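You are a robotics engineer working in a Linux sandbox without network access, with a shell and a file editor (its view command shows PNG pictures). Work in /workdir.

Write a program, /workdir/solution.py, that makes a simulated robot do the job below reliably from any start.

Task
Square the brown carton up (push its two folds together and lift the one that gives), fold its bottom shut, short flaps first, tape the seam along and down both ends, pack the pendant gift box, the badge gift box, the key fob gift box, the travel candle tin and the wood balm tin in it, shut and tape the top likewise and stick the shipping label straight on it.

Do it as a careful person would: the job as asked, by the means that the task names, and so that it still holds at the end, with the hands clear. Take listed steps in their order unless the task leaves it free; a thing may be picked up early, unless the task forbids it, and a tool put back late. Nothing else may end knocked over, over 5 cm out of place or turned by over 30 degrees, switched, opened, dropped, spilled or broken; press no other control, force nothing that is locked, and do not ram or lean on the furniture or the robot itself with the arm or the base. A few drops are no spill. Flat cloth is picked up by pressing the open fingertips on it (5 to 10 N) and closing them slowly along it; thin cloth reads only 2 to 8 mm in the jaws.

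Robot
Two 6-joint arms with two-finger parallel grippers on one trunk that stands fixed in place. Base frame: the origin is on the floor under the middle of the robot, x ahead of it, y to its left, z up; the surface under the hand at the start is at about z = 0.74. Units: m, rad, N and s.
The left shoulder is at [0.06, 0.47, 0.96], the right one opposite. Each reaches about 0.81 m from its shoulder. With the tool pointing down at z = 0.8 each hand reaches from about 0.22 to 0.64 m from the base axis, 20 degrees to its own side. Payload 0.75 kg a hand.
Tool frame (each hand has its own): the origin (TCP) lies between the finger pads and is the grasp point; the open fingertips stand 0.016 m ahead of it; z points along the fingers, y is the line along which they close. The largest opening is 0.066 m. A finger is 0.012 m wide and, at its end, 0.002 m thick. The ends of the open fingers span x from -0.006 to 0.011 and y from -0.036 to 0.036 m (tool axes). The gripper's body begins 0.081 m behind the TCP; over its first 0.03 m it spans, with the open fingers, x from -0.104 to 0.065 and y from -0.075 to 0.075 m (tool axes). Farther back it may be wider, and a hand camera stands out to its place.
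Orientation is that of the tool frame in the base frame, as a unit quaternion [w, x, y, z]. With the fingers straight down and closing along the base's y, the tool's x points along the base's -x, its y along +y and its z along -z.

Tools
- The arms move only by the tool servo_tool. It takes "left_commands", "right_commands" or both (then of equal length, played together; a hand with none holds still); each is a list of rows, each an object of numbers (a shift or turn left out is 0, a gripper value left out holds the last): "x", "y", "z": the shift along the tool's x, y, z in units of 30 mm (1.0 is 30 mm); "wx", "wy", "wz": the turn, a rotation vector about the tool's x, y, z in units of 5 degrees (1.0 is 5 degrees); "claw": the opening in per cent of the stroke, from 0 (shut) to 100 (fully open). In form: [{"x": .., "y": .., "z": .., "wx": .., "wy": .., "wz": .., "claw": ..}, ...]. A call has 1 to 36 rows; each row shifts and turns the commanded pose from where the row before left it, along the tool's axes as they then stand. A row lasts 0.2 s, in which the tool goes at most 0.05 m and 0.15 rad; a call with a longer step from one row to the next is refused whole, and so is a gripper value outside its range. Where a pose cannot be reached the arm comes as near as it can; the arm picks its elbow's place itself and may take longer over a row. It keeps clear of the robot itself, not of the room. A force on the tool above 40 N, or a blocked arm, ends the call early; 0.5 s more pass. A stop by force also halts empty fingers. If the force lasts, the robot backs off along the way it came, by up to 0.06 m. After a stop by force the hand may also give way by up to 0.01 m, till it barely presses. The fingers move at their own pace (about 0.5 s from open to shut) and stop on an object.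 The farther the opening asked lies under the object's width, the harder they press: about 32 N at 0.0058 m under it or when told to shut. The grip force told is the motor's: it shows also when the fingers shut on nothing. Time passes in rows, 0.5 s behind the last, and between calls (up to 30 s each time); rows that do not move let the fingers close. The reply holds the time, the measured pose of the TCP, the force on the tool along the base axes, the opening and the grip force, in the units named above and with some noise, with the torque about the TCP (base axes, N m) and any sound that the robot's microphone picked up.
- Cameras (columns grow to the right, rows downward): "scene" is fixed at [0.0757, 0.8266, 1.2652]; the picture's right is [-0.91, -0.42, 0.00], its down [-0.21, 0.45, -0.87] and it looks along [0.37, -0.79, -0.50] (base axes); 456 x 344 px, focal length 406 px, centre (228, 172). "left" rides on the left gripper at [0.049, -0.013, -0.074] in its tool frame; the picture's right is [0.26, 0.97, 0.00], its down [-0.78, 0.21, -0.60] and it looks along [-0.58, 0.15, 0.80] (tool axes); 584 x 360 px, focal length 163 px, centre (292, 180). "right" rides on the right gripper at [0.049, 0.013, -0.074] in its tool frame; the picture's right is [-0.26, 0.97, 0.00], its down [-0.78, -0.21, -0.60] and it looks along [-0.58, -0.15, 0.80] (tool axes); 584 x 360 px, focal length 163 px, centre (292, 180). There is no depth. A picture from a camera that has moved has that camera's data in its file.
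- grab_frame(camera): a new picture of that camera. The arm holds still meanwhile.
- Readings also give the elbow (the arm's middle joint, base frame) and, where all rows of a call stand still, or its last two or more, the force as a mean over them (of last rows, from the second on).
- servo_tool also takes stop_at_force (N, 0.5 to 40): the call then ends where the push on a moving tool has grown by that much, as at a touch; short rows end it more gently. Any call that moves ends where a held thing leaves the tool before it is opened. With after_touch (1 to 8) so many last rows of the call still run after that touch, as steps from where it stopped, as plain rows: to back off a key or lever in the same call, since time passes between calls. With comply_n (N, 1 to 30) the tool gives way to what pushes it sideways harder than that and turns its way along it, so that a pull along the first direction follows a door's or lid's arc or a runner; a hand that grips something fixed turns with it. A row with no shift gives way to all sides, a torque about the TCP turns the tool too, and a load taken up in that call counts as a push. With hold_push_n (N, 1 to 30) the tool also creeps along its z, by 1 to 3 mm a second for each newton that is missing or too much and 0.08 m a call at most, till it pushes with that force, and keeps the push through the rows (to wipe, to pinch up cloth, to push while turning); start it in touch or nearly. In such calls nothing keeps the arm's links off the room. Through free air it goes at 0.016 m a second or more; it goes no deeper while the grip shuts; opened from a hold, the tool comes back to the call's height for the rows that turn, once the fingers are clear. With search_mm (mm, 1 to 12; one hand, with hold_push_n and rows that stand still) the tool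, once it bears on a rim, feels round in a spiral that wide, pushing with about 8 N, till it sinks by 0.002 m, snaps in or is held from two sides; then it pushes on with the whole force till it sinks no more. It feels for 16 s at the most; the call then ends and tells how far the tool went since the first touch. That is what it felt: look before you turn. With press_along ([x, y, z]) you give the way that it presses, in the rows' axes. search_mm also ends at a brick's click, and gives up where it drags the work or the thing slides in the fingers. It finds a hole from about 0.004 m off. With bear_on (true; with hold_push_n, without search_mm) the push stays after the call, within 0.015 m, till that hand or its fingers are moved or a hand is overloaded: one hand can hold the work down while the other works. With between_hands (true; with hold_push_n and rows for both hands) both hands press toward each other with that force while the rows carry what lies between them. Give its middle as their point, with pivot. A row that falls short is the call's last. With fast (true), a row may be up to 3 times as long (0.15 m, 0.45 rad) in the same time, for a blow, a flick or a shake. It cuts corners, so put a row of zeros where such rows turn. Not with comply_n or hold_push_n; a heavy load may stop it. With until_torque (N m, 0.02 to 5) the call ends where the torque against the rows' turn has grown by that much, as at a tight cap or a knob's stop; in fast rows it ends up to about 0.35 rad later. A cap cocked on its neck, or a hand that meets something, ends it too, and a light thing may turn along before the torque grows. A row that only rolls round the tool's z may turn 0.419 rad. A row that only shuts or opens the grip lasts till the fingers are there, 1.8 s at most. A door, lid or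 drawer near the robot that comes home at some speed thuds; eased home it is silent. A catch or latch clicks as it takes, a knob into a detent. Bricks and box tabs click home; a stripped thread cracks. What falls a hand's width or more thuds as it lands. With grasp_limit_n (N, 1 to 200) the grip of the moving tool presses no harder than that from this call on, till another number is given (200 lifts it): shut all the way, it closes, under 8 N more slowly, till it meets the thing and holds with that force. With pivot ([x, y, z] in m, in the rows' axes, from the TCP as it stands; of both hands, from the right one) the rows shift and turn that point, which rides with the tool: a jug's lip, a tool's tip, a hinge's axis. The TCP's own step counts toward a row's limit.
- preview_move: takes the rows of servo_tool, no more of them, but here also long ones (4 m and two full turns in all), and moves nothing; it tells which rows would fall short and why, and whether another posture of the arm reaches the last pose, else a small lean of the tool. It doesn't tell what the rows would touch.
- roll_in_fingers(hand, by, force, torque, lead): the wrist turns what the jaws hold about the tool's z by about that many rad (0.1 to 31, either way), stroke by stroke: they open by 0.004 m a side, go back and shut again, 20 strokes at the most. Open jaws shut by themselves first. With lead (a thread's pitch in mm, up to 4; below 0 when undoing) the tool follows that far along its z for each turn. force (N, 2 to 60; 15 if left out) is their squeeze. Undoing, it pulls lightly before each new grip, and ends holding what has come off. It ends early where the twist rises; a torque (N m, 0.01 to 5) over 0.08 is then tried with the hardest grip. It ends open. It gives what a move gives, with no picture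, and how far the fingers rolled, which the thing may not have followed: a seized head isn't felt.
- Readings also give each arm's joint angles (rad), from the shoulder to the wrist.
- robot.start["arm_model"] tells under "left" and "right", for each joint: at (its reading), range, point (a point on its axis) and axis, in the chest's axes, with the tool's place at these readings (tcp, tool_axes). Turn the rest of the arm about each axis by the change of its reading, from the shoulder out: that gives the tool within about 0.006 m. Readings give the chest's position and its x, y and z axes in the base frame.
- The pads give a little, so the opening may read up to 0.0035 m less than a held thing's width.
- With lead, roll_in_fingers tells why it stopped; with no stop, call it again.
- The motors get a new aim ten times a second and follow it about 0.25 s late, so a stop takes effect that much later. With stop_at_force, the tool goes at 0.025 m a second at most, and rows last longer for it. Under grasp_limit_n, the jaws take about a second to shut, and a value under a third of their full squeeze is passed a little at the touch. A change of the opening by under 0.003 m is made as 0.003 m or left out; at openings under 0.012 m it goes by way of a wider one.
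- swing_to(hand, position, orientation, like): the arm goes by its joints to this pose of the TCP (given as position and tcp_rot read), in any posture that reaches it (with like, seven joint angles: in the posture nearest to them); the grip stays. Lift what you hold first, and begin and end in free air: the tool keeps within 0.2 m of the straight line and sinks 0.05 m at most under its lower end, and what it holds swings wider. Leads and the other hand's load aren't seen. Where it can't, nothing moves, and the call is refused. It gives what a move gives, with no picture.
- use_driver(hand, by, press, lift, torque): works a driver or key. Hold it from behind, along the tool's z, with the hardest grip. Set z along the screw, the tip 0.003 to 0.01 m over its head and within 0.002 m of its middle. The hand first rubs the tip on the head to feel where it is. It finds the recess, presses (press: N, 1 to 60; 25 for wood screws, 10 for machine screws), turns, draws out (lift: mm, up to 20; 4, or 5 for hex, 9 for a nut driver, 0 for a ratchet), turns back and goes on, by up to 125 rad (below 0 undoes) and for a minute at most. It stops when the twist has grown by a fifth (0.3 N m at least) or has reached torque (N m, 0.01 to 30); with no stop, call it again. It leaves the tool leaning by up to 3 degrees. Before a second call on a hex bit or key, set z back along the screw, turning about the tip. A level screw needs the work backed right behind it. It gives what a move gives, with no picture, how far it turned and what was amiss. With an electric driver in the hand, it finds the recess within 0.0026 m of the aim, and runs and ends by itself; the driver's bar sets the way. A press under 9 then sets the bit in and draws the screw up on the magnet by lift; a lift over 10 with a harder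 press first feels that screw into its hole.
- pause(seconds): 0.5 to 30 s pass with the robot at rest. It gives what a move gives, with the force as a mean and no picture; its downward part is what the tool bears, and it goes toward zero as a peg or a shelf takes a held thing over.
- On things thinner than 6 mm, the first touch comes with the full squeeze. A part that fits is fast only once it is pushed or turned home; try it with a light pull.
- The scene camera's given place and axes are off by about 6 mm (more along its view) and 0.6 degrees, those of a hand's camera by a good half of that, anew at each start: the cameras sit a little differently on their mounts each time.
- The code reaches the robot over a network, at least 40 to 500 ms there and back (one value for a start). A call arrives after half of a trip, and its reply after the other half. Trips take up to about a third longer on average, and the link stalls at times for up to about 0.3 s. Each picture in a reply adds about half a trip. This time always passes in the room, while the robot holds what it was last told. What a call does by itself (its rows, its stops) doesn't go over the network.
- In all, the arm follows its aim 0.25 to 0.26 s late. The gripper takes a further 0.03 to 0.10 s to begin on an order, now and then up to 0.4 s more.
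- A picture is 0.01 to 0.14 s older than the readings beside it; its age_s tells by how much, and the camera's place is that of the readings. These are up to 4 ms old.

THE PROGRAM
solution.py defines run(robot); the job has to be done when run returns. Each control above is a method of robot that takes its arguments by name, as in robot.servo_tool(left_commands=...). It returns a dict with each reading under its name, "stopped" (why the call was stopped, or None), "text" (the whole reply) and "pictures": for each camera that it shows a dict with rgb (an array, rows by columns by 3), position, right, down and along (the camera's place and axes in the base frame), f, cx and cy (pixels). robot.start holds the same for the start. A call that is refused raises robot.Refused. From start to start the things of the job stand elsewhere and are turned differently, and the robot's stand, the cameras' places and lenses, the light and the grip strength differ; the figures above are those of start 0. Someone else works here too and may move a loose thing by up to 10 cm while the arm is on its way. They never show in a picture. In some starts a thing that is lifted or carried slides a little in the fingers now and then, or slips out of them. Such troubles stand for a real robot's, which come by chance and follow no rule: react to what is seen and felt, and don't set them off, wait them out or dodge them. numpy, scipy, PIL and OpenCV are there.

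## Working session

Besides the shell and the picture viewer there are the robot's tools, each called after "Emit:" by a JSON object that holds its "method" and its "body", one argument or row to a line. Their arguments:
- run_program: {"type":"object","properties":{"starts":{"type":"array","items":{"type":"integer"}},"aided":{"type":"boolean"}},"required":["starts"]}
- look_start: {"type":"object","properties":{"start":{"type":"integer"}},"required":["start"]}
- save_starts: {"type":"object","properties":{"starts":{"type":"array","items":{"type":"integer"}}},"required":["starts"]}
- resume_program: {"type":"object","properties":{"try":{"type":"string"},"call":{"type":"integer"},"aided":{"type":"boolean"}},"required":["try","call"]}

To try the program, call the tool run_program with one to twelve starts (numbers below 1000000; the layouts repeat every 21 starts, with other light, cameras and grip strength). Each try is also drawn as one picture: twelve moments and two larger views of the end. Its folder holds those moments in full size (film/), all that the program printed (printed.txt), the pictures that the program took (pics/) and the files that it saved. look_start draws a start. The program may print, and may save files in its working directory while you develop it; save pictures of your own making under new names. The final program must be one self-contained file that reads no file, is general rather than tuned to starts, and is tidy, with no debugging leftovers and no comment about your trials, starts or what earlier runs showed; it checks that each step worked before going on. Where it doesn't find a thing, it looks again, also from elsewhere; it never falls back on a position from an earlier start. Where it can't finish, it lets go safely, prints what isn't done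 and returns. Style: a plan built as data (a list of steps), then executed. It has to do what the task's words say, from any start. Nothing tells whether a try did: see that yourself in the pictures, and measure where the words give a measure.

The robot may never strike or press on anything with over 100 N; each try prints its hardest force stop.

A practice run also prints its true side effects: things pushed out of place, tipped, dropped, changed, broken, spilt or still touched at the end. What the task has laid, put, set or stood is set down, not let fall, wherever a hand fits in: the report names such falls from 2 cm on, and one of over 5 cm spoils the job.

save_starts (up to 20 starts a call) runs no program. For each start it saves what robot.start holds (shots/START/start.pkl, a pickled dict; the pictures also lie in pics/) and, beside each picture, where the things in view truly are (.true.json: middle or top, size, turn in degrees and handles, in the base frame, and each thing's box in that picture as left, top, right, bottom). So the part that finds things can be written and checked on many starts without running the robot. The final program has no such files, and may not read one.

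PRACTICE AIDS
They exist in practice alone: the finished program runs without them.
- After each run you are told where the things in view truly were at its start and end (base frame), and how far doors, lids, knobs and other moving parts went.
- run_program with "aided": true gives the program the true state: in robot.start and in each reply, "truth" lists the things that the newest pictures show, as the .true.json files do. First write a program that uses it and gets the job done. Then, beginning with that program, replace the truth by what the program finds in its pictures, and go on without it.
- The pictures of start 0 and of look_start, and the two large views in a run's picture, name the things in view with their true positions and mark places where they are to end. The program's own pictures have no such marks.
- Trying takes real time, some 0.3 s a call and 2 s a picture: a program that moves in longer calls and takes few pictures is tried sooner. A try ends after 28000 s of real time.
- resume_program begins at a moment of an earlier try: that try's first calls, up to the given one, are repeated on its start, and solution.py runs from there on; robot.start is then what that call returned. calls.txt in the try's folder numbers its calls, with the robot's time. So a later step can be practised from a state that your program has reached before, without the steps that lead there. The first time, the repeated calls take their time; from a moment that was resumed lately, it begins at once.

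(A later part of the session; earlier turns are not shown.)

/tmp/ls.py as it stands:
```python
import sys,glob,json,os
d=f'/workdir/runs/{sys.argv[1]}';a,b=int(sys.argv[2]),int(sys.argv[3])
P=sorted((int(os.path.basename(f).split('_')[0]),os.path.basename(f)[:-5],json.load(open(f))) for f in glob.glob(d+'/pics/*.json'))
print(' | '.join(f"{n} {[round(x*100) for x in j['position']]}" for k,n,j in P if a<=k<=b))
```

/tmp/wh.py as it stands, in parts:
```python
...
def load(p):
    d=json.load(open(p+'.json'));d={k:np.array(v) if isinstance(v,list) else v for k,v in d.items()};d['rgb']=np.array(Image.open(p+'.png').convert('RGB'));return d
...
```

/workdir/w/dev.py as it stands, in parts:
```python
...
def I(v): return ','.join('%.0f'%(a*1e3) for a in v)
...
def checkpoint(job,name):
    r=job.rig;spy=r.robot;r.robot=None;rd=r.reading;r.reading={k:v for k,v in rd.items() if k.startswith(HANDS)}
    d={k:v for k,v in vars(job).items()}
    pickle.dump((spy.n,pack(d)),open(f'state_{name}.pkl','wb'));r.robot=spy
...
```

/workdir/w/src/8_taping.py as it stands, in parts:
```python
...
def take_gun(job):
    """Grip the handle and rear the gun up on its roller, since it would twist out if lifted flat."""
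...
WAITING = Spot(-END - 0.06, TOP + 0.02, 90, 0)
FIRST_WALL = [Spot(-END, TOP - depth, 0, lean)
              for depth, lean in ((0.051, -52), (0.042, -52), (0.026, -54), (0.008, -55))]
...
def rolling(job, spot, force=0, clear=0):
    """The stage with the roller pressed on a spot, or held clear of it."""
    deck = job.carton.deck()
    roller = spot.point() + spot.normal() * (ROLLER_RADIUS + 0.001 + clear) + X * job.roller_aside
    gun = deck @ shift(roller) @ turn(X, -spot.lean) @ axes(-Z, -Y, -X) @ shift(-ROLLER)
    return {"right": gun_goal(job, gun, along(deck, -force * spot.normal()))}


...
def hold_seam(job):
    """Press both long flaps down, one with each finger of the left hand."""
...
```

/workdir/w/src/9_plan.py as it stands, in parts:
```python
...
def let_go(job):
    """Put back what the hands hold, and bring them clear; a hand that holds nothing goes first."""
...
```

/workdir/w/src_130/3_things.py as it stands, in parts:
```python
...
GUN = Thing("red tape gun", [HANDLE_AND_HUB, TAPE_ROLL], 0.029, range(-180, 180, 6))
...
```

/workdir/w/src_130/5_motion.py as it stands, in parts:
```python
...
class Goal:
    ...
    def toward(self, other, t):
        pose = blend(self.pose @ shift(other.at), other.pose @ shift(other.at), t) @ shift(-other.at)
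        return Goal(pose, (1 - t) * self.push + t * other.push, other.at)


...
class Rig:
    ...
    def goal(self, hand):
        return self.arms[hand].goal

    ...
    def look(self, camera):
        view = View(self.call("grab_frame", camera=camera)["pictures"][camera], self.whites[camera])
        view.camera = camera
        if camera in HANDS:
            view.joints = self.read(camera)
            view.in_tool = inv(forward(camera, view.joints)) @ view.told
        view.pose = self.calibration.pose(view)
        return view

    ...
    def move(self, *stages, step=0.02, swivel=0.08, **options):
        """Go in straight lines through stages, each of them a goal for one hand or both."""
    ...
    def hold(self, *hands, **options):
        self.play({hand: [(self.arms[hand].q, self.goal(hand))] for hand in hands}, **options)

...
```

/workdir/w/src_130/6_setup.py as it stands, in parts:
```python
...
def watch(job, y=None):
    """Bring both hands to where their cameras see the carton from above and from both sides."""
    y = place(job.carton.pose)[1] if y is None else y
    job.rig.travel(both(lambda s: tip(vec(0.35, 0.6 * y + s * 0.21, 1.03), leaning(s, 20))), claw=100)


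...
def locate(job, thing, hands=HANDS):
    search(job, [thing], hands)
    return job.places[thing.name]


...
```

```bash
cd /workdir; d=runs/130_start291/pics; python3 /tmp/ls.py 130_start291 170 215; python3 w/mont.py w/a.png 3 0.9 $d/671_right.png $d/677_right.png $d/680_right.png $d/700_right.png $d/709_right.png $d/714_right.png; cat runs/130_start291/printed.txt | head -3; sed -n 139,161p w/src/5_motion.py
```

```text
174_left [30, 18, 112] | 175_right [30, -28, 112] | 176_scene [2, 82, 111] | 185_right [40, -30, 94] | 192_right [40, -30, 85] | 196_right [49, -39, 99] | 200_right [56, -33, 96]
Attempt 1 to tape the top ended early: stopped in row 11 (right hand): the held thing left the tool; the commanded pose is now the measured one.
Attempt 2 to tape the top ended early: the right arm cannot reach [ 0.56 -0.1   0.85].
Attempt 3 to tape the top ended early: the right arm cannot reach [ 0.56 -0.1   0.85].
            reply = self.call("servo_tool", **commands, **options)
            if reply["stopped"] or "out of reach" in reply["text"]:
                return reply["stopped"] or "a pose is out of reach"

    def play(self, tracks, claw=None, **options):
        """Play, for each hand, a list of (joint angles, goal); the lists are equally long.

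        Joint friction alone can read as a force stop, so a move is taken up again while it gets on.
        A stop halts empty jaws too, so a loaded hand is shut anew to tell whether it still has its load.
        """
        claw = claw if isinstance(claw, dict) else dict.fromkeys(tracks, claw)
        idle, stalls = {hand: (arm.q, arm.goal) for hand, arm in self.arms.items()}, 0
        while why := self.send(tracks, claw, **options):
            for hand, arm in self.arms.items():
                self.swing(hand, self.joints(hand))
                if arm.weight:
                    self.send({hand: [(arm.q, arm.goal)]}, {hand: 0})
            distances = sum(norm([q - self.joints(hand) for q, _ in track], axis=1) for hand, track in tracks.items())
            stalls += distances.argmin() < 2
            if stalls > 3 or any(arm.weight and self.gap(hand) < EMPTY for hand, arm in self.arms.items()):
                raise Blocked(why)
            tracks = {hand: tracks.get(hand, [idle[hand]] * len(distances))[distances.argmin():] for hand in HANDS}
```

View /workdir/w/a.png

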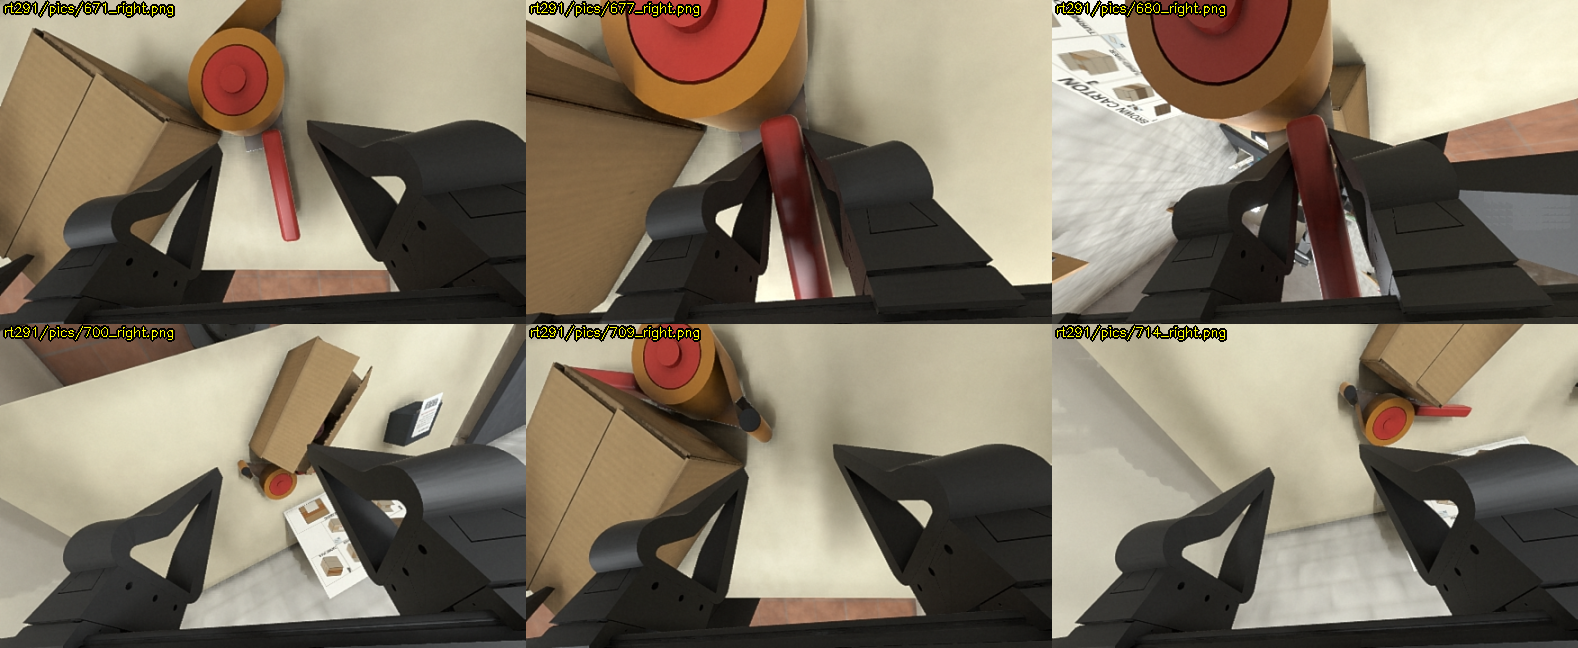

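```bash
cd /workdir; cat > solution.py <<'EOF'
def run(robot):
    s = robot.start
    print(s["text"][:1500])
EOF
grep -n "" runs/130_start285/calls.txt | sed -n '600,680p' | cut -d: -f2 | sed 's/ s / /; s/servo_tool/S/; s/grab_frame/G/' | tr '\n' '|'
```

```text
600 859.6 S|601 860.4 S|602 861.2 S|603 862.0 S|604 862.8 S|605 863.6 S|606 864.4 S|607 865.3 S|608 866.1 S|609 866.2 G|610 867.1 S|611 867.9 S|612 868.6 S|613 869.9 S|614 870.6 S|615 871.4 S|616 872.6 S|617 878.8 S|618 879.6 S|619 879.7 G|620 880.6 S|621 881.4 S|622 882.2 S|623 883.1 S|624 884.5 S|625 885.5 S|626 886.9 S|627 887.7 S|628 887.7 G|629 888.6 S|630 889.5 S|631 890.3 S|632 891.7 S|633 892.5 S|634 893.9 S|635 894.9 S|636 894.9 G|637 895.8 S|638 896.6 S|639 897.4 S|640 898.1 S|641 899.3 S|642 900.1 S|643 901.5 S|644 902.7 S|645 904.0 S|646 905.2 S|647 906.4 S|648 907.5 S|649 908.5 S|650 909.7 S|651 913.3 S|652 914.9 S|653 915.9 S|654 916.0 G|655 916.9 S|656 917.6 S|657 918.4 S|658 919.4 S|659 920.8 S|660 921.6 S|661 923.0 S|662 924.4 S|663 925.8 S|664 927.2 S|665 928.4 S|666 932.2 S|667 933.0 S|668 933.0 G|669 933.9 S|670 934.7 S|671 935.5 S|672 936.3 S|673 937.4 S|674 938.2 S|675 939.0 S|676 939.8 S|677 940.6 S|678 941.4 S|679 942.2 S|680 943.0 S|
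```

Emit:
{"method": "resume_program", "body": {
  "try": "130_start291",
  "call": 634
}}

```text
start 291: the program ran to its end; ended at 893 s after 0 calls; force stops 0; side effects: order carton back top is still touched; order carton front top is still touched; order gun is still touched; picture: runs/131_start291/film.png
truly, at the start (base frame, m): brown carton middle [0.425, 0.105, 0.742], turned -90.0 degrees; pendant gift box middle [0.31, 0.295, 0.753], turned -86.0 degrees; brown carton inside top [0.38, 0.105, 0.818], turned -90.0 degrees; badge gift box middle [0.315, 0.39, 0.756], turned -96.0 degrees; key fob gift box middle [0.395, 0.3, 0.751], turned -93.0 degrees; travel candle tin middle [0.405, 0.4, 0.759], turned -90.0 degrees; wood balm tin middle [0.435, -0.39, 0.752], turned -90.0 degrees; shipping label middle [0.54, 0.34, 0.815], turned -90.0 degrees; brown carton back bottom flap middle [0.336, -0.045, 0.751], turned to 0.0 degrees (shut 90.0, open 0.0); brown carton front bottom flap middle [0.336, 0.105, 0.742], turned to 0.0 degrees (shut 90.0, open 0.0); brown carton back wall middle [0.425, -0.045, 0.751], turned to 178.0 degrees (shut 90.0, open 0.0); brown carton left bottom flap middle [0.34, 0.14, 0.748], turned to 0.0 degrees (shut 90.0, open 0.0); brown carton left wall middle [0.425, 0.14, 0.748], turned to 2.0 degrees (shut 90.0, open 0.0); brown carton back top flap middle [0.514, -0.045, 0.751], turned to 0.0 degrees (shut 90.0, open 0.0); brown carton front top flap middle [0.514, 0.105, 0.742], turned to 0.0 degrees (shut 90.0, open 0.0); label feeder middle [0.566, 0.34, 0.777], turned -90.0 degrees
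truly, at the end (base frame, m): brown carton middle [0.462, -0.035, 0.792], turned -43.0 degrees; pendant gift box middle [0.438, -0.067, 0.757], turned 48.0 degrees; badge gift box middle [0.39, -0.122, 0.76], turned 47.0 degrees; key fob gift box middle [0.397, -0.116, 0.787], turned 47.0 degrees; travel candle tin middle [0.444, -0.065, 0.789], turned 17.0 degrees; shipping label middle [0.54, 0.34, 0.815], turned -90.0 degrees; brown carton left top flap middle [0.359, -0.043, 0.833], turned to 98.6 degrees (shut 90.0, open 0.0); red tape gun middle [0.51, -0.313, 0.939], turned -6.0 degrees; brown carton left wall middle [0.33, -0.018, 0.792], turned to 87.5 degrees (shut 90.0, open 0.0); brown carton front top flap middle [0.436, -0.063, 0.843], turned to 90.5 degrees (shut 90.0, open 0.0); brown carton back top flap middle [0.389, -0.124, 0.843], turned to 90.5 degrees (shut 90.0, open 0.0); brown carton left bottom flap middle [0.359, -0.043, 0.747], turned to 92.5 degrees (shut 90.0, open 0.0); brown carton back wall middle [0.363, -0.153, 0.792], turned to 92.5 degrees (shut 90.0, open 0.0); brown carton right top flap middle [0.466, -0.145, 0.834], turned to 97.3 degrees (shut 90.0, open 0.0); brown carton right wall middle [0.495, -0.17, 0.792], turned to 87.5 degrees (shut 90.0, open 0.0); label feeder middle [0.566, 0.34, 0.777], turned -90.0 degrees
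truly, parts that move: brown carton back bottom flap turns from 90 (shut) to 0 (open) degrees: 0 at the start, 0 to 90.5 on the way, 90.3 at the end; brown carton front bottom flap turns from 90 (shut) to 0 (open) degrees: 0 at the start, 0 to 90.5 on the way, 90.1 at the end; brown carton back wall turns from 90 (shut) to 0 (open) degrees: 178 at the start, 45 to 178 on the way, 92.5 at the end; brown carton left bottom flap turns from 90 (shut) to 0 (open) degrees: 0 at the start, 0 to 172 on the way, 92.5 at the end; brown carton left wall turns from 90 (shut) to 0 (open) degrees: 2 at the start, 2 to 135 on the way, 87.5 at the end; brown carton back top flap turns from 90 (shut) to 0 (open) degrees: 0 at the start, -80.1 to 90.5 on the way, 90.5 at the end; brown carton front top flap turns from 90 (shut) to 0 (open) degrees: 0 at the start, -76.1 to 90.5 on the way, 90.5 at the end; brown carton left top flap turns from 90 (shut) to 0 (open) degrees: 0 at the start, 0 to 172 on the way, 98.6 at the end
clock: 893.3
left_position: [0.3512, -0.0404, 0.8639]
left_tcp_rot: [0.287, 0.336, 0.888, -0.128]
left_wrist_force: [-0.3, -0.3, 27.2]
left_ft_torque: [-0.18, -0.04, -0.23]
left_finger_gap: 0.0589
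left_grip_force: 0.0
left_joint angles: [1.119, 0.588, 0.0, 1.517, -0.454, 0.468, 0.742]
left_elbow: [0.1539, 0.2759, 1.177]
right_position: [0.462, -0.3136, 0.9504]
right_tcp_rot: [-0.326, 0.881, -0.338, -0.064]
right_wrist_force: [1.1, 0.5, -8.1]
right_ft_torque: [-0.01, 0.11, -0.14]
right_finger_gap: 0.0218
right_grip_force: 32.8
right_joint angles: [0.087, 0.192, 0.0, 1.854, 0.775, 1.049, -2.709]
right_elbow: [0.1751, -0.46, 1.243]
right joints allow a turn about the tool's z of: [5.76, -0.349]
chest position: [-0.0003, -0.0, 0.96]
chest axes: [[1.0, 0.0, 0.0002], [0.0, 1.0, 0.0], [-0.0002, 0.0, 1.0]]
```

```bash
cd /workdir; cp w/final_130.py solution.py; wc -l solution.py; cat w/mk.py; cat w/dev.py | head -80
```

```text
1925 solution.py
"""mk.py LAST [run state first] < extra"""
import sys,glob,zlib,base64,pickle,os
src=''.join(open(f).read() for f in sorted(glob.glob('/workdir/w/src/*.py')))
if sys.argv[1]=='final': open('/workdir/solution.py','w').write(src);sys.exit()
for a,b in [('print(f"Could not {name}: {why}.")','; failed(job, why)'),('packed = thing.shows(rig.look(hand), foot @ shift(0, 0, thing.height))','; item(job, thing, hand)'),
    ('on_top = inv(job.carton.deck()) @ see_label(job, job.carton.deck() @ berth)','; lab(job, "right")')]:
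    assert a in src,a
    src=src.replace(a,a+b)
src=src.replace('    if best[0] < 0.58:','    print(" m%.2f"%best[0],end="")\n    if best[0] < 0.58:')
last=int(sys.argv[1]);state='';first=0
if len(sys.argv)>2:
    d=f'/workdir/runs/{sys.argv[2]}';b=open(f'{d}/state_{sys.argv[3]}.pkl','rb').read();state=base64.b64encode(zlib.compress(b)).decode()
    first=int(sys.argv[4] if len(sys.argv)>4 else sys.argv[3]) if (len(sys.argv)>4 or sys.argv[3].isdigit()) else 99;print('resume',os.path.basename(d),'call',pickle.loads(b)[0])
extra='' if sys.stdin.isatty() else sys.stdin.read()
s=src+open('/workdir/w/dev.py').read()+f'STATE={state!r};FIRST={first};LAST={last}\n'+extra
compile(s,'s','exec');open('/workdir/solution.py','w').write(s)

# ======== development tail
import pickle, base64, zlib, traceback
np.set_printoptions(suppress=True,linewidth=200,precision=1)
class Spy:
    def __init__(s,r,n=0): s.r=r;s.n=n;s.start=r.start;s.Refused=r.Refused;s.T={};s.seen=[];s.log=[];s.packed=set()
    def __getattr__(s,k):
        def f(**a):
            s.n+=1
            o=getattr(s.r,k)(**a)
            for l in o['text'].splitlines():
                if l.startswith('heard') and HEAR: print('    #',s.n,l)
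                elif 'short' in l or 'meet' in l: print('    #',s.n,'TEXT',l[:200])
            if o.get('stopped'): print('    #',s.n,'STOP',o['stopped'][11:85])
            for t in o.get('truth') or ():
                p=s.T.get(t['name'])
                if p and t['name'] not in s.packed and 'carton' not in t['name'] and 'leaflet' not in t['name'] and t['centre'][2]<p['centre'][2]+.003>t['centre'][2]-.003>p['centre'][2]-.006 and (t['centre'][2]<.765 or 'feeder' in t['name']) and norm(np.subtract(p['centre'],t['centre']))>.006: print('    # MOVED',t['name'][:9],p['n'],I(p['centre']),p['yaw'],'->',s.n,I(t['centre']),t['yaw'])
            if o.get('truth'): s.seen=o['truth'];s.T.update({t['name']:dict(t,n=s.n) for t in o['truth']})
            return o
        return f
HEAR=False
_play=Rig.play
def play(self,tracks,claw=None,**o):
    _play(self,tracks,claw,**o)
    for h in tracks:
        a=self.arms[h];self.robot.log.append(dict(n=self.robot.n,h=h,q=a.q,got=self.joints(h),slack=a.slack,trim=a.trim.copy(),push=a.goal.push,w=a.weight,F=self.reading[h+'_wrist_force'],gap=round(self.gap(h)*1e3,1),gf=self.reading[h+'_grip_force'],truth={t['name']:t for t in self.robot.seen if 'flap' not in t['name']},sent=inverse(h,a.sent,a.q)+a.offset))
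Rig.play=play
_look=Rig.look
def look(self,c):
    v=_look(self,c);v.n=self.robot.n;VIEWS.append(dict(n=v.n,camera=c,pose=v.pose,white=v.white,focal=v.focal,centre=v.centre,truth=self.robot.seen,tool={h:self.tool(h) for h in HANDS},gap={h:self.gap(h) for h in HANDS},rgb=v.rgb));return v
Rig.look=look;VIEWS=[]
PARTS={'':(0,-.076,0),'back wall':(0,.076,0),'left wall':(.11,0,0),'right wall':(-.11,0,0)}
for e,s_ in(('bottom',-1),('top',1)): PARTS.update({f'front {e} flap':(0,-.076,s_*.051),f'back {e} flap':(0,.076,s_*.051),f'left {e} flap':(.11,0,s_*.047),f'right {e} flap':(-.11,0,s_*.047)})
def st(job,tag=''):
    r=job.rig;print('  ',r.robot.n,tag,*[f"{h[0]} miss {r.miss(h)*1e3} {np.degrees(rotvec(r.tool(h)@inv(r.goal(h).pose)))} F {np.array(r.reading[h+'_wrist_force'])} g{r.gap(h)*1e3:.0f}" for h in HANDS])
def truth(job,*cams,tag=''):
    r=job.rig;n0=r.robot.n
    for c in cams: r.look(c)
    T={k:t for k,t in r.robot.T.items() if t['n']>(n0 if cams else n0-4)};o=[];P=[];Q=[];wall=None
    for n,t in T.items():
        k=n[13:]
        if n.startswith('brown carton') and k in PARTS:
            P.append(PARTS[k]);Q.append(t['pivot'] if 'flap' in k else t['centre'])
            if 'flap' in k and abs(t['now'])>1.5: o.append(''.join(w[0] for w in k.split()[:2])+' %.0f'%t['now'])
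            if 'wall' in k: wall=t['now'] if 'back' not in k else 180-t['now']
    s=''
    if wall is not None and wall>80 and wall<100 and len(P)>2:
        P,Q=np.array(P),np.array(Q);M=np.eye(4);M[:3,:3]=Rotation.align_vectors(Q-Q.mean(0),P-P.mean(0))[0].as_matrix();M[:3,3]=Q.mean(0)-M[:3,:3]@P.mean(0);job.true=M
        s=f'c {I(place(M))} y{heading(M[:3,0])-90:.0f}'
        if job.carton: s+=f' e {I(place(inv(Carton(M,90).deck())@job.carton.deck()))} {wrap(heading(job.carton.pose[:3,0])-heading(M[:3,0])):.1f}'
    elif 'brown carton' in T:
        t=T['brown carton'];s=f"front {t['centre']} yaw {t['yaw']+90} tilt {t['tilt']}"
        if job.carton: s+=f" est {apply(job.carton.pose,vec(0,-.076,0))*1e3} {heading(job.carton.pose[:3,0])-90:.1f} {job.carton.squared:.0f}"
    print(' >>',r.robot.n,tag,s,'w',wall,*[a for a in o if not a.endswith((' 90',' 97',' 98'))])
def I(v): return ','.join('%.0f'%(a*1e3) for a in v)
def gun(job,*cams,tag=''):
    from scipy.optimize import least_squares
    r=job.rig
    for c in cams: r.look(c)
    t=r.robot.T.get('red tape gun')
    if not t or t['n']<r.robot.n-2: print('   no gun');return
    est=r.tool('right')@job.gun_in_tool;c,h=np.array(t['centre']),np.array(t['handles'][0])
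    def res(w):
        G=spin(w)@attitude(est);return np.r_[(along(G,vec(.0938,.0169,0))-(c-h))*1000,np.degrees(np.arccos(np.clip(G[2,2],-1,1)))-t['tilt'],w*2]
    G=shift(h)@spin(least_squares(res,np.zeros(3)).x)@attitude(est);D=inv(Carton(job.true,90).deck() if hasattr(job,'true') else job.carton.deck());L=D@G
    print('   G',r.robot.n,tag,'at',I(apply(L,ROLLER)-Z*TOP),'e-t',I(apply(D@est,ROLLER)-apply(L,ROLLER)),'t%.0f l%.0f y%.0f'%(np.degrees(np.arctan2(-L[1,0],-L[2,0])),np.degrees(np.arcsin(L[2,2])),np.degrees(np.arcsin(L[1,2]))),'miss',I(along(D,r.miss('right'))),'F',I(along(D,np.array(r.reading['right_wrist_force']))/1e3),'g%.1f'%(r.gap('right')*1e3))
    job.truegun=G
def item(job,thing,hand):
    t=job.rig.robot.T.get(thing.name);job.rig.robot.packed.add(thing.name)
    if not t or t['n']<job.rig.robot.n: print('     not seen');return
    c=np.array(t['centre']);tool=job.rig.tool(hand)
    print(' I',thing.name[:5],'t',t['tilt'],I(apply(inv(Carton(job.true,90).deck()),c)) if hasattr(job,'true') else '',end='')
def checkpoint(job,name):
    r=job.rig;spy=r.robot;r.robot=None;rd=r.reading;r.reading={k:v for k,v in rd.items() if k.startswith(HANDS)}
    d={k:v for k,v in vars(job).items()}
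    pickle.dump((spy.n,pack(d)),open(f'state_{name}.pkl','wb'));r.robot=spy
def pack(o):
    if isinstance(o,dict): return {k:pack(v) for k,v in o.items()}
    if isinstance(o,(list,tuple)): return type(o)(pack(v) for v in o)
    if type(o).__name__ in globals() and hasattr(o,'__dict__') and not isinstance(o,type): return {'__c':type(o).__name__,**pack(vars(o))}
```

```bash
cd /workdir; cat w/src/6_setup.py | sed -n 1,118p; sed -n 148,200p w/src/6_setup.py
```

```text
# ---------------------------------------------------------------- setting the carton up

REST = (0.18, -0.26, 2.05, 0.0, 1.35, 0.18)
SURVEY = [(0.64, 0.0, 2.15, 0.9, 0.55, -0.2), (0.99, 0.45, 1.38, -0.3, 1.1, -2.0), (0.4, 0.5, 1.44, 0.75, 1.45, -0.4),
          (0.46, 0.6, 1.3, 0.84, 1.16, 1.65), (1.15, 0.5, 1.26, -0.37, 1.12, 1.2), (0.9, 0.45, 1.45, 0.05, 0.6, 1.2)]
LOOKOUTS = [REST, (0.3, 0.15, 1.4, 0.0, 1.5, 0.3), (0.7, 0.1, 1.5, 0.0, 1.45, -0.6), (-0.3, 0.0, 1.7, 0.0, 1.4, 0.6)]
FLAT_PLACE = shift(0.405, 0.02, TABLE) @ turn(Z, -4)


class Job:
    """What is known about the work so far."""

    def __init__(self, robot):
        self.rig = Rig(robot)
        self.carton = None
        self.places = {}
        self.gun_home = self.gun_in_tool = None
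        self.roller_aside = self.roller_sunk = 0
        self.put_back = {}


def both(goal_of):
    return {hand: goal_of(SIDE[hand]) for hand in HANDS}


def leaning(side, tilt):
    """The tool pointing down, with its wrist leant out to this side."""
    return turn(X, -side * tilt) @ DOWN


def tilted(way, azimuth, tilt):
    """The attitude nearest to `way` whose wrist is leant from upright toward this azimuth."""
    z = -vec(sin(tilt) * cos(azimuth), sin(tilt) * sin(azimuth), cos(tilt))
    axis = np.cross(way[:3, 2], z)
    return spin(axis / max(norm(axis), 1e-9) * np.arctan2(norm(axis), way[:3, 2] @ z)) @ attitude(way)


def homeward(hand, pose, tilt):
    return tilted(pose, heading(SHOULDER[hand] - place(pose)), tilt)


def survey(job):
    rig = job.rig
    for hand in reversed(HANDS):
        rig.swing(hand, vec(*REST))
    for attempt in range(3):
        views = [rig.look("scene")]
        for hand in HANDS:
            for q in SURVEY:
                rig.travel({hand: q}, claw=100)
                views.append(rig.look(hand))
            rig.travel({hand: REST})
        try:
            calibration, job.carton = calibrate(views)
            rig.adopt(calibration)
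            return search(job, THINGS)
        except Trouble:
            if attempt == 2:
                raise


def watch(job, y=None):
    """Bring both hands to where their cameras see the carton from above and from both sides."""
    y = place(job.carton.pose)[1] if y is None else y
    job.rig.travel(both(lambda s: tip(vec(0.35, 0.6 * y + s * 0.21, 1.03), leaning(s, 20))), claw=100)


def match_carton(views, carton, squared, flaps):
    up = carton.upper_end()

    def guess(x):
        angles = {(up, wall): carton.flaps.get((up, wall), 0) + x[4 + wall] for wall in range(4)}
        return Carton(slide(carton.pose, x), carton.squared + x[3], {**carton.flaps, **angles})

    spread = np.r_[0.03, 0.03, 8, squared, flaps, flaps] + 1e-6
    result = fit([Sighting(v, CARTON, lambda x, v=v: v.local(guess(x).corners())) for v in views], spread)
    return result.share * (result.hits > 60), guess(result.x)


def track(job, cameras=HANDS + ("scene",), guesses=None, squared=0, flaps=(0, 0)):
    """Bring the carton's place on the table up to date; returns the pictures that were taken for it.

    `squared` and `flaps` tell how unsure the angles of its walls and of its upper long and short flaps are.
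    """
    views, guesses = [job.rig.look(camera) for camera in cameras], guesses or [job.carton]
    best = (0, None)
    for (x, y), guess in product(sorted(product(np.linspace(-0.1, 0.1, 5), repeat=2), key=norm)[:21], guesses):
        found = match_carton(views, replace(guess, pose=shift(x, y, 0) @ guess.pose), squared, flaps)
        best = best_of([best, found])
        if best[0] > 0.75 and guess is guesses[-1]:
            break
    if best[0] < 0.58:
        raise Trouble("the carton does not look as it should")
    job.carton = best[1]
    return views


def search(job, things, hands=HANDS):
    """Look from one place after another, till it is known where each of these things lies."""
    rig = job.rig
    for lookout, hand in product(LOOKOUTS, hands):
        missing = [thing for thing in things if job.places.get(thing.name) is None]
        if missing:
            rig.travel({hand: lookout}, claw=100)
            view = rig.look(hand)
            rig.travel({hand: REST})
            job.places.update({thing.name: thing.find(view) for thing in missing})
    for thing in things:
        if job.places[thing.name] is None:
            raise Trouble(f"the {thing.name} is not to be found")


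def locate(job, thing, hands=HANDS):
    search(job, [thing], hands)
    return job.places[thing.name]


def straighten(job):
    """Bring the flat carton to the middle of the free room."""
    for _ in range(4):
        job.rig.travel(both(lambda s: tip(vec(0.38, 0.03 + s * 0.15, 0.93), leaning(s, 20))), claw=0)
        track(job, squared=3)
        on_table = job.carton.pose @ FLAT_MIDDLE @ inv(LYING)
        distance, angle = apart(on_table, FLAT_PLACE)
        if distance < 0.015 and angle < 0.1 or job.carton.squared > 15:
            return
        drag(job, on_table, FLAT_PLACE, vec(0, 0.11, 0.009), 5)
    raise Trouble("the flat carton does not follow the fingers")


PAD = vec(TIP[0], -FINGER, TIP[2])
# The walls' angle, the squeeze, how hard the left hand presses down, the left and the right tool's
# tilt, how far the carton has been taken to the right, and how far it is tipped up on the left.
OPENING = [(8, 17, 8), (11, 17, 8), (15, 17, 8), (20, 15, 8), (25, 11, 8), (30, 8, 8), (40, 4, 6)]
RAISING = [(50, 3, 3, 32, 22), (56, 3, 0, 32, 24), (60, 3, 0, 32, 25, 0, 2), (64, 3, 0, 32, 26, 0.05, 2),
           (68, 3, 0, 36, 28, 0.11, 2)]
CREASING = [(80, 3, 0, 44, 35, 0.11, 4), (92, 3, 0, 50, 42, 0.11, 10), (105, 3, 0, 56, 48, 0.11, 16),
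            (120, 3, 0, 62, 54, 0.11, 21), (137, 4, 0, 68, 58, 0.11, 25)]
EASING = [(120, 3, 0, 62, 54, 0.11, 21), (105, 2, 0, 56, 48, 0.11, 14), (95, 1, 0, 48, 42, 0.11, 6),
          (88, 0, 0, 44, 38, 0.11, 1)]


def at_folds(carton, angle, squeeze=0, press=0, left_tilt=32, right_tilt=20, drift=0, tipped=0,
             bite=-0.001, play=0, lift=0):
    """The stage with the left fingertips at the left fold, and a right fingertip `bite` up the right fold."""
    frame = carton.pose @ shift(-LENGTH / 2, -WIDTH / 2 - 0.003, 0) @ inv(LYING)
    T = shift(0, -drift, lift) @ turn(X, tipped)
    left = apply(T, vec(0, LENGTH + 0.001 + play, 0))
    right = apply(T, vec(0, -WIDTH * cos(angle) - play, WIDTH * sin(angle) + bite))
    inward = unit(left - right)
    return {"left": tip(left, leaning(1, left_tilt), -squeeze * inward - Z * press).moved(frame),
            "right": tip(right, leaning(-1, right_tilt), squeeze * inward, PAD).moved(frame)}


def push_folds(job, height):
    """Push the flat carton's folds together, with the right fingertip this high over the table as it feels it.

    Pushed lower, the carton is as stiff as a plate; pushed higher, it slips under the finger.
    """
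    rig, hands = job.rig, partial(at_folds, job.carton)

    def off_the_fold(bite, force=0):
        return {"right": replace(hands(2, bite=bite, play=0.012)["right"], push=-Z * force)}

    rig.move({**hands(2, 0, 4, play=0.012), **off_the_fold(-WIDTH * sin(2), 4)}, step=0.004)
    table = apply(rig.tool("right"), PAD)[2]
    bite = table - TABLE + height - 0.008
    for _ in range(6):
        rig.move(off_the_fold(bite), step=0.004)
        rig.settle("right", within=0.001)
```

```bash
cd /workdir; grep -H -i "slipped\|left the tool" runs/1[0-3][0-9]_*/printed.txt | sed 's/runs\///; s/\/printed.txt//' | cut -c1-130 | awk -F: '{k=$1; if(!(k in s)){s[k]=1; print}}' | head -30; sed -n 80,140p w/dev.py; ls runs/119_start65/*.pkl | head -30 | xargs -n1 basename | tr '\n' ' '; ls -d runs/11[3-9]_* runs/12[1-8]_* | grep -v "^runs/116" | tr '\n' ' '
```

```text
100_start9:    # 95 STOP row 1 (left hand): the held thing left the tool; the commanded pose is now
102_start11:    # 105 STOP row 1 (right hand): the held thing left the tool; the commanded pose is no
102_start3:    # 484 STOP row 1 (right hand): the held thing left the tool; the commanded pose is no
102_start31:    # 489 STOP row 1 (right hand): the held thing left the tool; the commanded pose is no
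102_start9:    # 105 STOP row 1 (left hand): the held thing left the tool; the commanded pose is now
104_start43:    # 97 STOP row 1 (left hand): the held thing left the tool; the commanded pose is now
104_start45:    # 103 STOP row 1 (right hand): the held thing left the tool; the commanded pose is no
104_start9:    # 100 STOP row 1 (right hand): the held thing left the tool; the commanded pose is no
106_start24:    # 522 STOP row 1 (right hand): the held thing left the tool; the commanded pose is no
106_start44:    # 673 STOP row 1 (right hand): the held thing left the tool; the commanded pose is no
106_start45:    # 104 STOP row 1 (right hand): the held thing left the tool; the commanded pose is no
106_start50:    # 143 STOP row 1 (right hand): the held thing left the tool; the commanded pose is no
109_start25:    # 491 STOP row 1 (right hand): the held thing left the tool; the commanded pose is no
109_start26:    # 112 STOP row 1 (left hand): the held thing left the tool; the commanded pose is now
109_start27:    # 493 STOP row 1 (right hand): the held thing left the tool; the commanded pose is no
109_start34:    # 105 STOP row 1 (left hand): the held thing left the tool; the commanded pose is now
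109_start35:    # 124 STOP row 1 (right hand): the held thing left the tool; the commanded pose is no
109_start36:    # 512 STOP row 1 (right hand): the held thing left the tool; the commanded pose is no
109_start37: | / / m0.87 [16]R44/f3/g21.8 R26/f4/g21.8 R9/f3/g21.8 R6/f4/g21.8 R25/f4/g21.8 R44/f4/g22.1     # 656 STOP row 1 (rig
109_start38:    # 104 STOP row 1 (right hand): the held thing left the tool; the commanded pose is no
109_start39:    # 501 STOP row 1 (left hand): the held thing left the tool; the commanded pose is now
110_start70:Could not pack the travel candle tin: the travel candle tin has slipped from the hand.
112_start111:Could not pack the wood balm tin: the wood balm tin has slipped from the hand.
112_start117:Could not pack the badge gift box: the badge gift box has slipped from the hand.
112_start123:Could not tape the top: stopped in row 9 (right hand): the held thing left the tool; the commanded pose is now the me
112_start127:Could not pack the badge gift box: the badge gift box has slipped from the hand.
113_start123:    # 608 STOP row 1 (right hand): the held thing left the tool; the commanded pose is no
114_start117: [0] m1.01 m1.00 m0.95 [1] m1.04 [2] m0.96 [3] m0.97 [4] S F5.3 g21.9 F5.1 g21.8 S F5.3 g21.9 F-0.8 g21.8 m0.87 [5] m
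115_start11: [0] m1.01 m1.00 m0.95 [1] m0.94 [2]    # 106 STOP row 1 (right hand): the held thing left the tool; the commanded pos
115_start123: [0] m1.00 m1.00 m0.92 [1] m0.94 [2] m0.92 [3] m0.87 [4] S F6.6 g21.7 F2.6 g21.7 S F7.2 g21.7 F1.2 g21.7 m0.83 [5] m0
    if type(o).__name__ in globals() and hasattr(o,'__dict__') and not isinstance(o,type): return {'__c':type(o).__name__,**pack(vars(o))}
    return o
def unpack(o):
    if isinstance(o,dict):
        d={k:unpack(v) for k,v in o.items() if k!='__c'}
        if '__c' not in o: return d
        x=object.__new__(globals()[o['__c']]);vars(x).update(d);return x
    if isinstance(o,(list,tuple)): return type(o)(unpack(v) for v in o)
    return o
def run(robot):
    if STATE:
        n,d=pickle.loads(zlib.decompress(base64.b64decode(STATE)));job=object.__new__(Job);vars(job).update(FRESH());vars(job).update(unpack(d));job.rig.robot=Spy(robot,n)
    else: job=Job(Spy(robot))
    try:
        for number,step in list(enumerate(PLAN))[FIRST:LAST+1]:
            if not carry_out(job,*step): print('GAVE UP');break
            print(f' [{number}]',end='');checkpoint(job,number+1)
            if AFTER and number in (1,2,3,8,14,15,19): truth(job)
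        if 'extra' in globals(): extra(job)
    except Exception as e: print('FAILED at call',job.rig.robot.n,type(e).__name__,e,[f'{f.name}:{f.lineno}' for f in traceback.extract_tb(e.__traceback__)[1:]]);truth(job,'scene')
    pickle.dump(job.rig.robot.log,open('log.pkl','wb'));pickle.dump(VIEWS,open('views.pkl','wb'))
def failed(job,e):
    print('   FAILED at call',job.rig.robot.n,[f'{f.name}:{f.lineno}' for f in traceback.extract_tb(e.__traceback__)[1:]]);truth(job,'scene')
def FRESH(): return dict(put_back={},places={},gun_in_tool=None,gun_home=None)
AFTER=True

def lab(job,*cams,tag=''):
    r=job.rig
    for c in cams: r.look(c)
    t,f=r.robot.T.get('shipping label'),r.robot.T.get('label feeder')
    print('   L',r.robot.n,tag,*([I(t['centre']),'yaw',t['yaw'],'tilt',t['tilt'],'size',I(t['size']),'z',I(t['foot_top_z'])] if t and t['n']>r.robot.n-len(cams) else ['unseen']),'feeder',*([I(f['centre']),f['yaw']] if f else []),'tip',I(apply(r.tool('left'),TIP)),'miss',I(r.miss('left')),'F',I(np.array(r.reading['left_wrist_force'])/1e3),'g%.1f'%(r.gap('left')*1e3))
log.pkl state_1.pkl state_10.pkl state_11.pkl state_12.pkl state_13.pkl state_14.pkl state_15.pkl state_16.pkl state_17.pkl state_18.pkl state_2.pkl state_3.pkl state_4.pkl state_5.pkl state_6.pkl state_7.pkl state_8.pkl state_9.pkl views.pkl runs/113_start123 runs/114_start11 runs/114_start117 runs/114_start123 runs/114_start44 runs/115_start11 runs/115_start123 runs/115_start129 runs/117_start159 runs/117_start171 runs/118_start123 runs/118_start168 runs/118_start171 runs/118_start65 runs/119_start123 runs/119_start159 runs/119_start171 runs/119_start65 runs/121_start195 runs/122_start195 runs/123_start195 runs/124_start195 runs/125_start195 runs/126_start195 runs/127_start65 runs/128_start65 
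```

```bash
cd /workdir; sed -n 1,18p w/src/5_motion.py; sed -n 59,81p w/src/5_motion.py; sed -n 203,206p w/src/5_motion.py; sed -n 228,240p w/src/5_motion.py; grep -n "JOINT_LOW\|^TIP\|^SHOULDER\|^EMPTY\|^DOWN\|^FINGER" w/src/1_geometry.py w/src/5_motion.py | head; grep -n "^def " w/src/1_geometry.py | cut -d: -f2 | tr '\n' ' '; grep -n "def inverse" -A22 w/src/1_geometry.py; grep -n "def slew" -A32 w/src/7_carton.py
```

```text
# ---------------------------------------------------------------- motion

STIFFNESS = vec(75, 250, 220, 75, 150, 13)            # N m / rad
FRICTION = vec(1.8, 13.0, 8.0, 4.0, 4.0, 3.8) / 1000  # rad that a joint trails its command
SAG = vec(0, 0.045, 0.016, 0.113, 0.13, 0)            # rad / m of the hand's lever
TIP = vec(0.003, 0, 0.016)
FINGER = 0.033
EMPTY = 0.012                                         # jaws closer than this hold no load


@dataclass
class Goal:
    """A true pose of the tool, and the force that it is to push with at a point of the tool."""
    pose: np.ndarray
    push: np.ndarray = field(default_factory=lambda: np.zeros(3))
    at: np.ndarray = field(default_factory=TIP.copy)

    def command(self, q, goal):
        load = torques(self.hand, q, goal.at, goal.push) + torques(self.hand, q, self.weight_at, Z * self.weight)
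        strained = q + self.trim + load / STIFFNESS
        self.slack = np.clip(self.slack + (strained - self.strained) / 0.0015, -1, 1)
        self.q, self.goal, self.strained = q, goal, strained
        lift = SAG * torques(self.hand, q, -Z * 0.12, Z)
        return forward(self.hand, strained - self.offset + self.slack * FRICTION + lift)

    def row(self, pose):
        step, self.sent = inv(self.sent) @ pose, pose
        values = np.r_[place(step) / 0.03, np.degrees(rotvec(step)) / 5]
        return dict(zip(("x", "y", "z", "wx", "wy", "wz"), values.tolist()))


class Rig:
    """The robot's arms, cameras and microphone."""

    def __init__(self, robot):
        self.robot, self.reading, self.sounds = robot, robot.start, []
        self.calibration = Calibration()
        self.arms = {hand: Arm(hand, self.read(hand)) for hand in HANDS}
        self.whites = {name: View(picture).white for name, picture in robot.start["pictures"].items()}


    def hold(self, *hands, **options):
        self.play({hand: [(self.arms[hand].q, self.goal(hand))] for hand in hands}, **options)


w/src/1_geometry.py:133:DOWN = axes(-X, Y, -Z)
w/src/1_geometry.py:138:SHOULDER = {"left": vec(0.06, 0.47, 0.96), "right": vec(0.06, -0.47, 0.96)}
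w/src/1_geometry.py:140:JOINT_LOW = vec(-3.054, -1.815, 0.035, -3.054, -1.833, -3.054)
w/src/5_motion.py:7:TIP = vec(0.003, 0, 0.016)
w/src/5_motion.py:8:FINGER = 0.033
w/src/5_motion.py:9:EMPTY = 0.012                                         # jaws closer than this hold no load
w/src/5_motion.py:55:        if apart(forward(self.hand, q), pose)[0] > 0.004 or (read < JOINT_LOW).any() or (read > JOINT_HIGH).any():
def vec(*values) def unit(v) def sin(angle) def cos(angle) def wrap(angle, period=360) def heading(v) def shift(*p) def spin(w) def turn(axis, angle) def turn_about(point, axis, angle) def axes(x, y, z) def pointing(z, x) def place(T) def attitude(T) def apply(T, points) def along(T, v) def rotvec(T) def nudge(x) def slide(T, x) def slide_and_lift(T, x) def blend(A, B, t) def apart(A, B) def chain(hand, q) def forward(hand, q) def inverse(hand, T, near) def torques(hand, q, point, force) 162:def inverse(hand, T, near):
163-    """The joint angles for a tool pose, with the wrist bent the same way as in `near`."""
164-    wrist = apply(T, -Z * HAND) - SHOULDER[hand]
165-    upper, lean = norm(UPPER_ARM), np.arctan2(UPPER_ARM[0], UPPER_ARM[2])
166-    bend = np.arccos(np.clip((wrist @ wrist - upper**2 - FOREARM**2) / (2 * upper * FOREARM), -1, 0.97))
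167-    dip = np.arctan2(-wrist[2], norm(wrist[:2]))
168-    pitch = dip - np.arctan2(FOREARM * np.sin(bend), upper + FOREARM * np.cos(bend))
169-    yaw = np.arctan2(wrist[1], wrist[0])
170-    M = inv(spin(Z * yaw) @ spin(Y * (pitch + bend))) @ T @ inv(FLANGE)
171-    s = 1 if near[4] > 0 else -1
172-    return JOINT_SIGN[hand] * vec(
173-        yaw, pitch + np.pi / 2 - lean, bend + lean, np.arctan2(s * M[1, 0], -s * M[2, 0]),
174-        s * np.arccos(np.clip(M[0, 0], -1, 1)), np.arctan2(s * M[0, 1], s * M[0, 2]))
175-
176-
177-def torques(hand, q, point, force):
178-    """The joint torques that a force at a point of the tool frame makes."""
179-    T, points, lines = chain(hand, q)
180-    return np.cross(lines, apply(T, point) - points) @ force
181-
16:def slew(job, end):
17-    """Bring the carton to another place on the table, with a finger on each of its folded long flaps."""
18-    for _ in range(3):
19-        drag(job, job.carton.deck(), end, vec(0.03, 0.088, TOP), 5)
20-        watch(job)
21-        track(job, flaps=(5, 0))
22-        distance, angle = apart(job.carton.deck(), end)
23-        if distance < 0.015 and angle < 0.1:
24-            return
25-    raise Trouble("the carton does not follow the fingers")
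26-
27-
28-def roll(job, first, last, grip, end, top):
29-    """Take the carton between both hands by its end walls, and set it down at `end` with its top facing `top`.
30-
31-    The hands roll from `first` to `last`: at 0 their cameras face the robot, at 90 upward.
32-    `grip` gives how far ahead of the middle they hold at 0, how far above it, and by how much the
33-    right hand is above that and the left below: so their squeeze brings leaning walls square.
34-    """
35-    rig, before, start = job.rig, job.carton, job.carton.deck()
36-
37-    def turned():
38-        return along(job.carton.pose, Z) @ top > 0.7
39-
40-    def square():
41-        return abs(job.carton.squared - 90) < 6
42-
43-    def hands(frame, t, play=0, squeeze=0):
44-        angle = first + t * (last - first)
45-        tilt = 9 * sin(angle)
46-        return both(lambda s: tip(vec(grip[0], s * (END + play), grip[1] - s * grip[2]),
47-                                  pointing(vec(sin(tilt), -s * cos(tilt), 0), -X), -s * squeeze * Y)
48-                    .moved(frame @ turn(Y, angle)))
```

```bash
cd /workdir; cat runs/112_start123/printed.txt | cut -c1-150; grep -l "has slipped\|gun has slipped" runs/*/printed.txt | sed 's/runs\///; s/\/printed.txt//' | tr '\n' ' '; echo; grep -n "def search" -B1 -A3 w/src/6_setup.py >/dev/null; sed -n 133,146p w/src/1_geometry.py; sed -n 1,15p w/src/7_carton.py; python3 - <<'EOF'
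import pickle
d=pickle.load(open('/workdir/runs/119_start65/state_17.pkl','rb'));print(d[0])
import glob,json
t=json.load(open(sorted(glob.glob('/workdir/shots/*/pics/*right.true.json')+glob.glob('/workdir/shots/*/*right.true.json'))[0]))
for x in (t if isinstance(t,list) else t.get('things',[])):
    if 'gun' in x['name'] or 'leaflet' in x['name']: print(x)
EOF
```

```text
Could not tape the top: stopped in row 9 (right hand): the held thing left the tool; the commanded pose is now the measured one.
Could not tape the top: the tape does not stick all the way.
Could not tape the top: the tape does not stick all the way.
Not done: tape the top; lay the label on; press the label down
090_start8 104_start43 109_start37 110_start70 112_start111 112_start117 112_start127 120_start189 120_start212 129_start249 130_start275 
DOWN = axes(-X, Y, -Z)


# ---------------------------------------------------------------- kinematics

SHOULDER = {"left": vec(0.06, 0.47, 0.96), "right": vec(0.06, -0.47, 0.96)}
JOINT_SIGN = {"left": vec(-1, 1, 1, -1, 1, -1), "right": np.ones(6)}
JOINT_LOW = vec(-3.054, -1.815, 0.035, -3.054, -1.833, -3.054)
JOINT_HIGH = vec(3.054, 1.222, 3.107, 3.054, 2.199, 3.054)
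UPPER_ARM, FOREARM, HAND = vec(0.06, 0, 0.3), 0.3, 0.2
FLANGE = axes(-Z, Y, X)


def chain(hand, q):


# ---------------------------------------------------------------- turning and folding

STANDING = TABLE + 0.051 + FLAP
SEATED = TABLE + 0.051 + BOARD / 2
ON_ITS_SIDE = TABLE + WIDTH / 2 + BOARD
SHORT_RIM, LONG_RIM = 0.0475, 0.051
TOP, END = LONG_RIM + BOARD / 2, (LENGTH + BOARD) / 2


def level(x, y, z, yaw=0):
    return shift(x, y, z) @ turn(Z, yaw)


546
```

View /workdir/runs/112_start123/film.png

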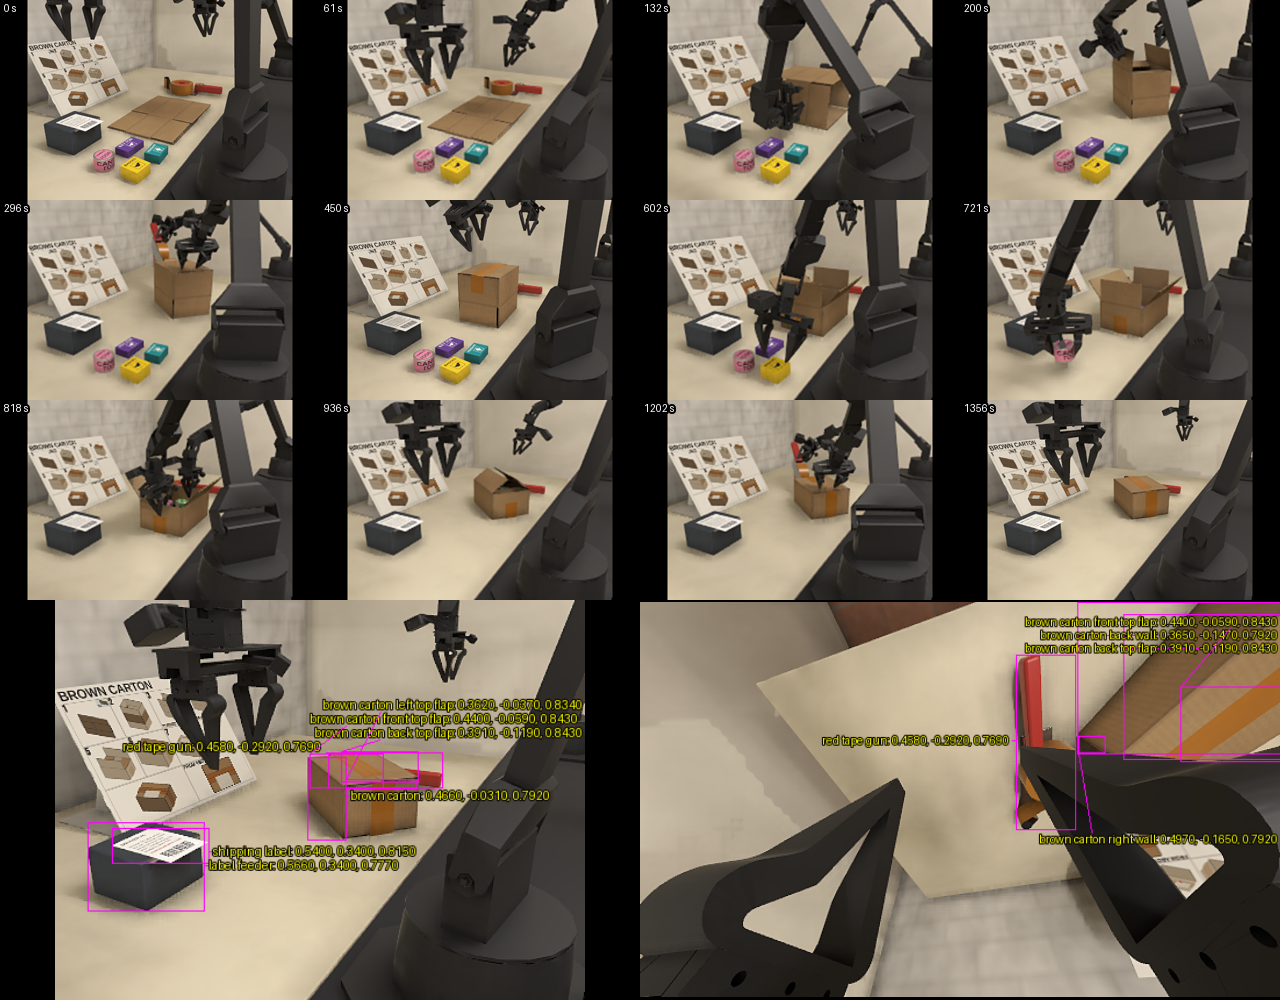

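```bash
cd /workdir; grep -o ".\{0,40\}has slipped" runs/090_start8/printed.txt runs/104_start43/printed.txt runs/109_start37/printed.txt | cut -c1-110 | head; sed -i 's/print(f"Could not {name}: {why}.")/print(f"Attempt {attempt + 1} to {name} ended early: {why}.")/' w/mk.py
cat > /tmp/drop.py <<'EOF'
AFTER=False
def gtruth(job,tag=''):
    r=job.rig
    for c in('right','scene','left'):
        r.look(c);t=r.robot.T.get('red tape gun')
        if t and t['n']==r.robot.n: break
    else: print(tag,'unseen');return
    print(tag,r.robot.n,'gun',I(t['centre']),'yaw',t['yaw'],'tilt',t['tilt'],'handle',I(t['handles'][0]),'z',I(t['foot_top_z']))
def drop(job,f,claw=45):
    """let the gun go a share f of the way from the reared pose to WAITING and on to the first wall"""
    rig=job.rig;job.roller_aside=0
    locate(job,GUN,['right']);hold_seam(job);take_gun(job)
    a=rig.goal('right');b=rolling(job,WAITING)['right'];c=rolling(job,FIRST_WALL[0],clear=.025)['right']
    if f>1: rig.move({'right':b},step=.025);a,b,f=b,c,f-1
    rig.move({'right':a.toward(b,f)},step=.025)
    rig.arms['right'].weight=0
    with suppress(Trouble): rig.move({'right':a.toward(b,min(1,f+.2))},step=.025,claw=claw)
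    rig.hold('right');let_go(job)
def extra(job):
    drop(job,F_);watch(job);gtruth(job,'landed');checkpoint(job,'d')
EOF
(cat /tmp/drop.py; echo "F_=0.1") | python3 w/mk.py 16 119_start65 17
```

```text
runs/090_start8/printed.txt:ck the wood balm tin: the wood balm tin has slipped
runs/104_start43/printed.txt:ck the wood balm tin: the wood balm tin has slipped
runs/109_start37/printed.txt:Could not tape the top: the tape gun has slipped
resume 119_start65 call 546
```

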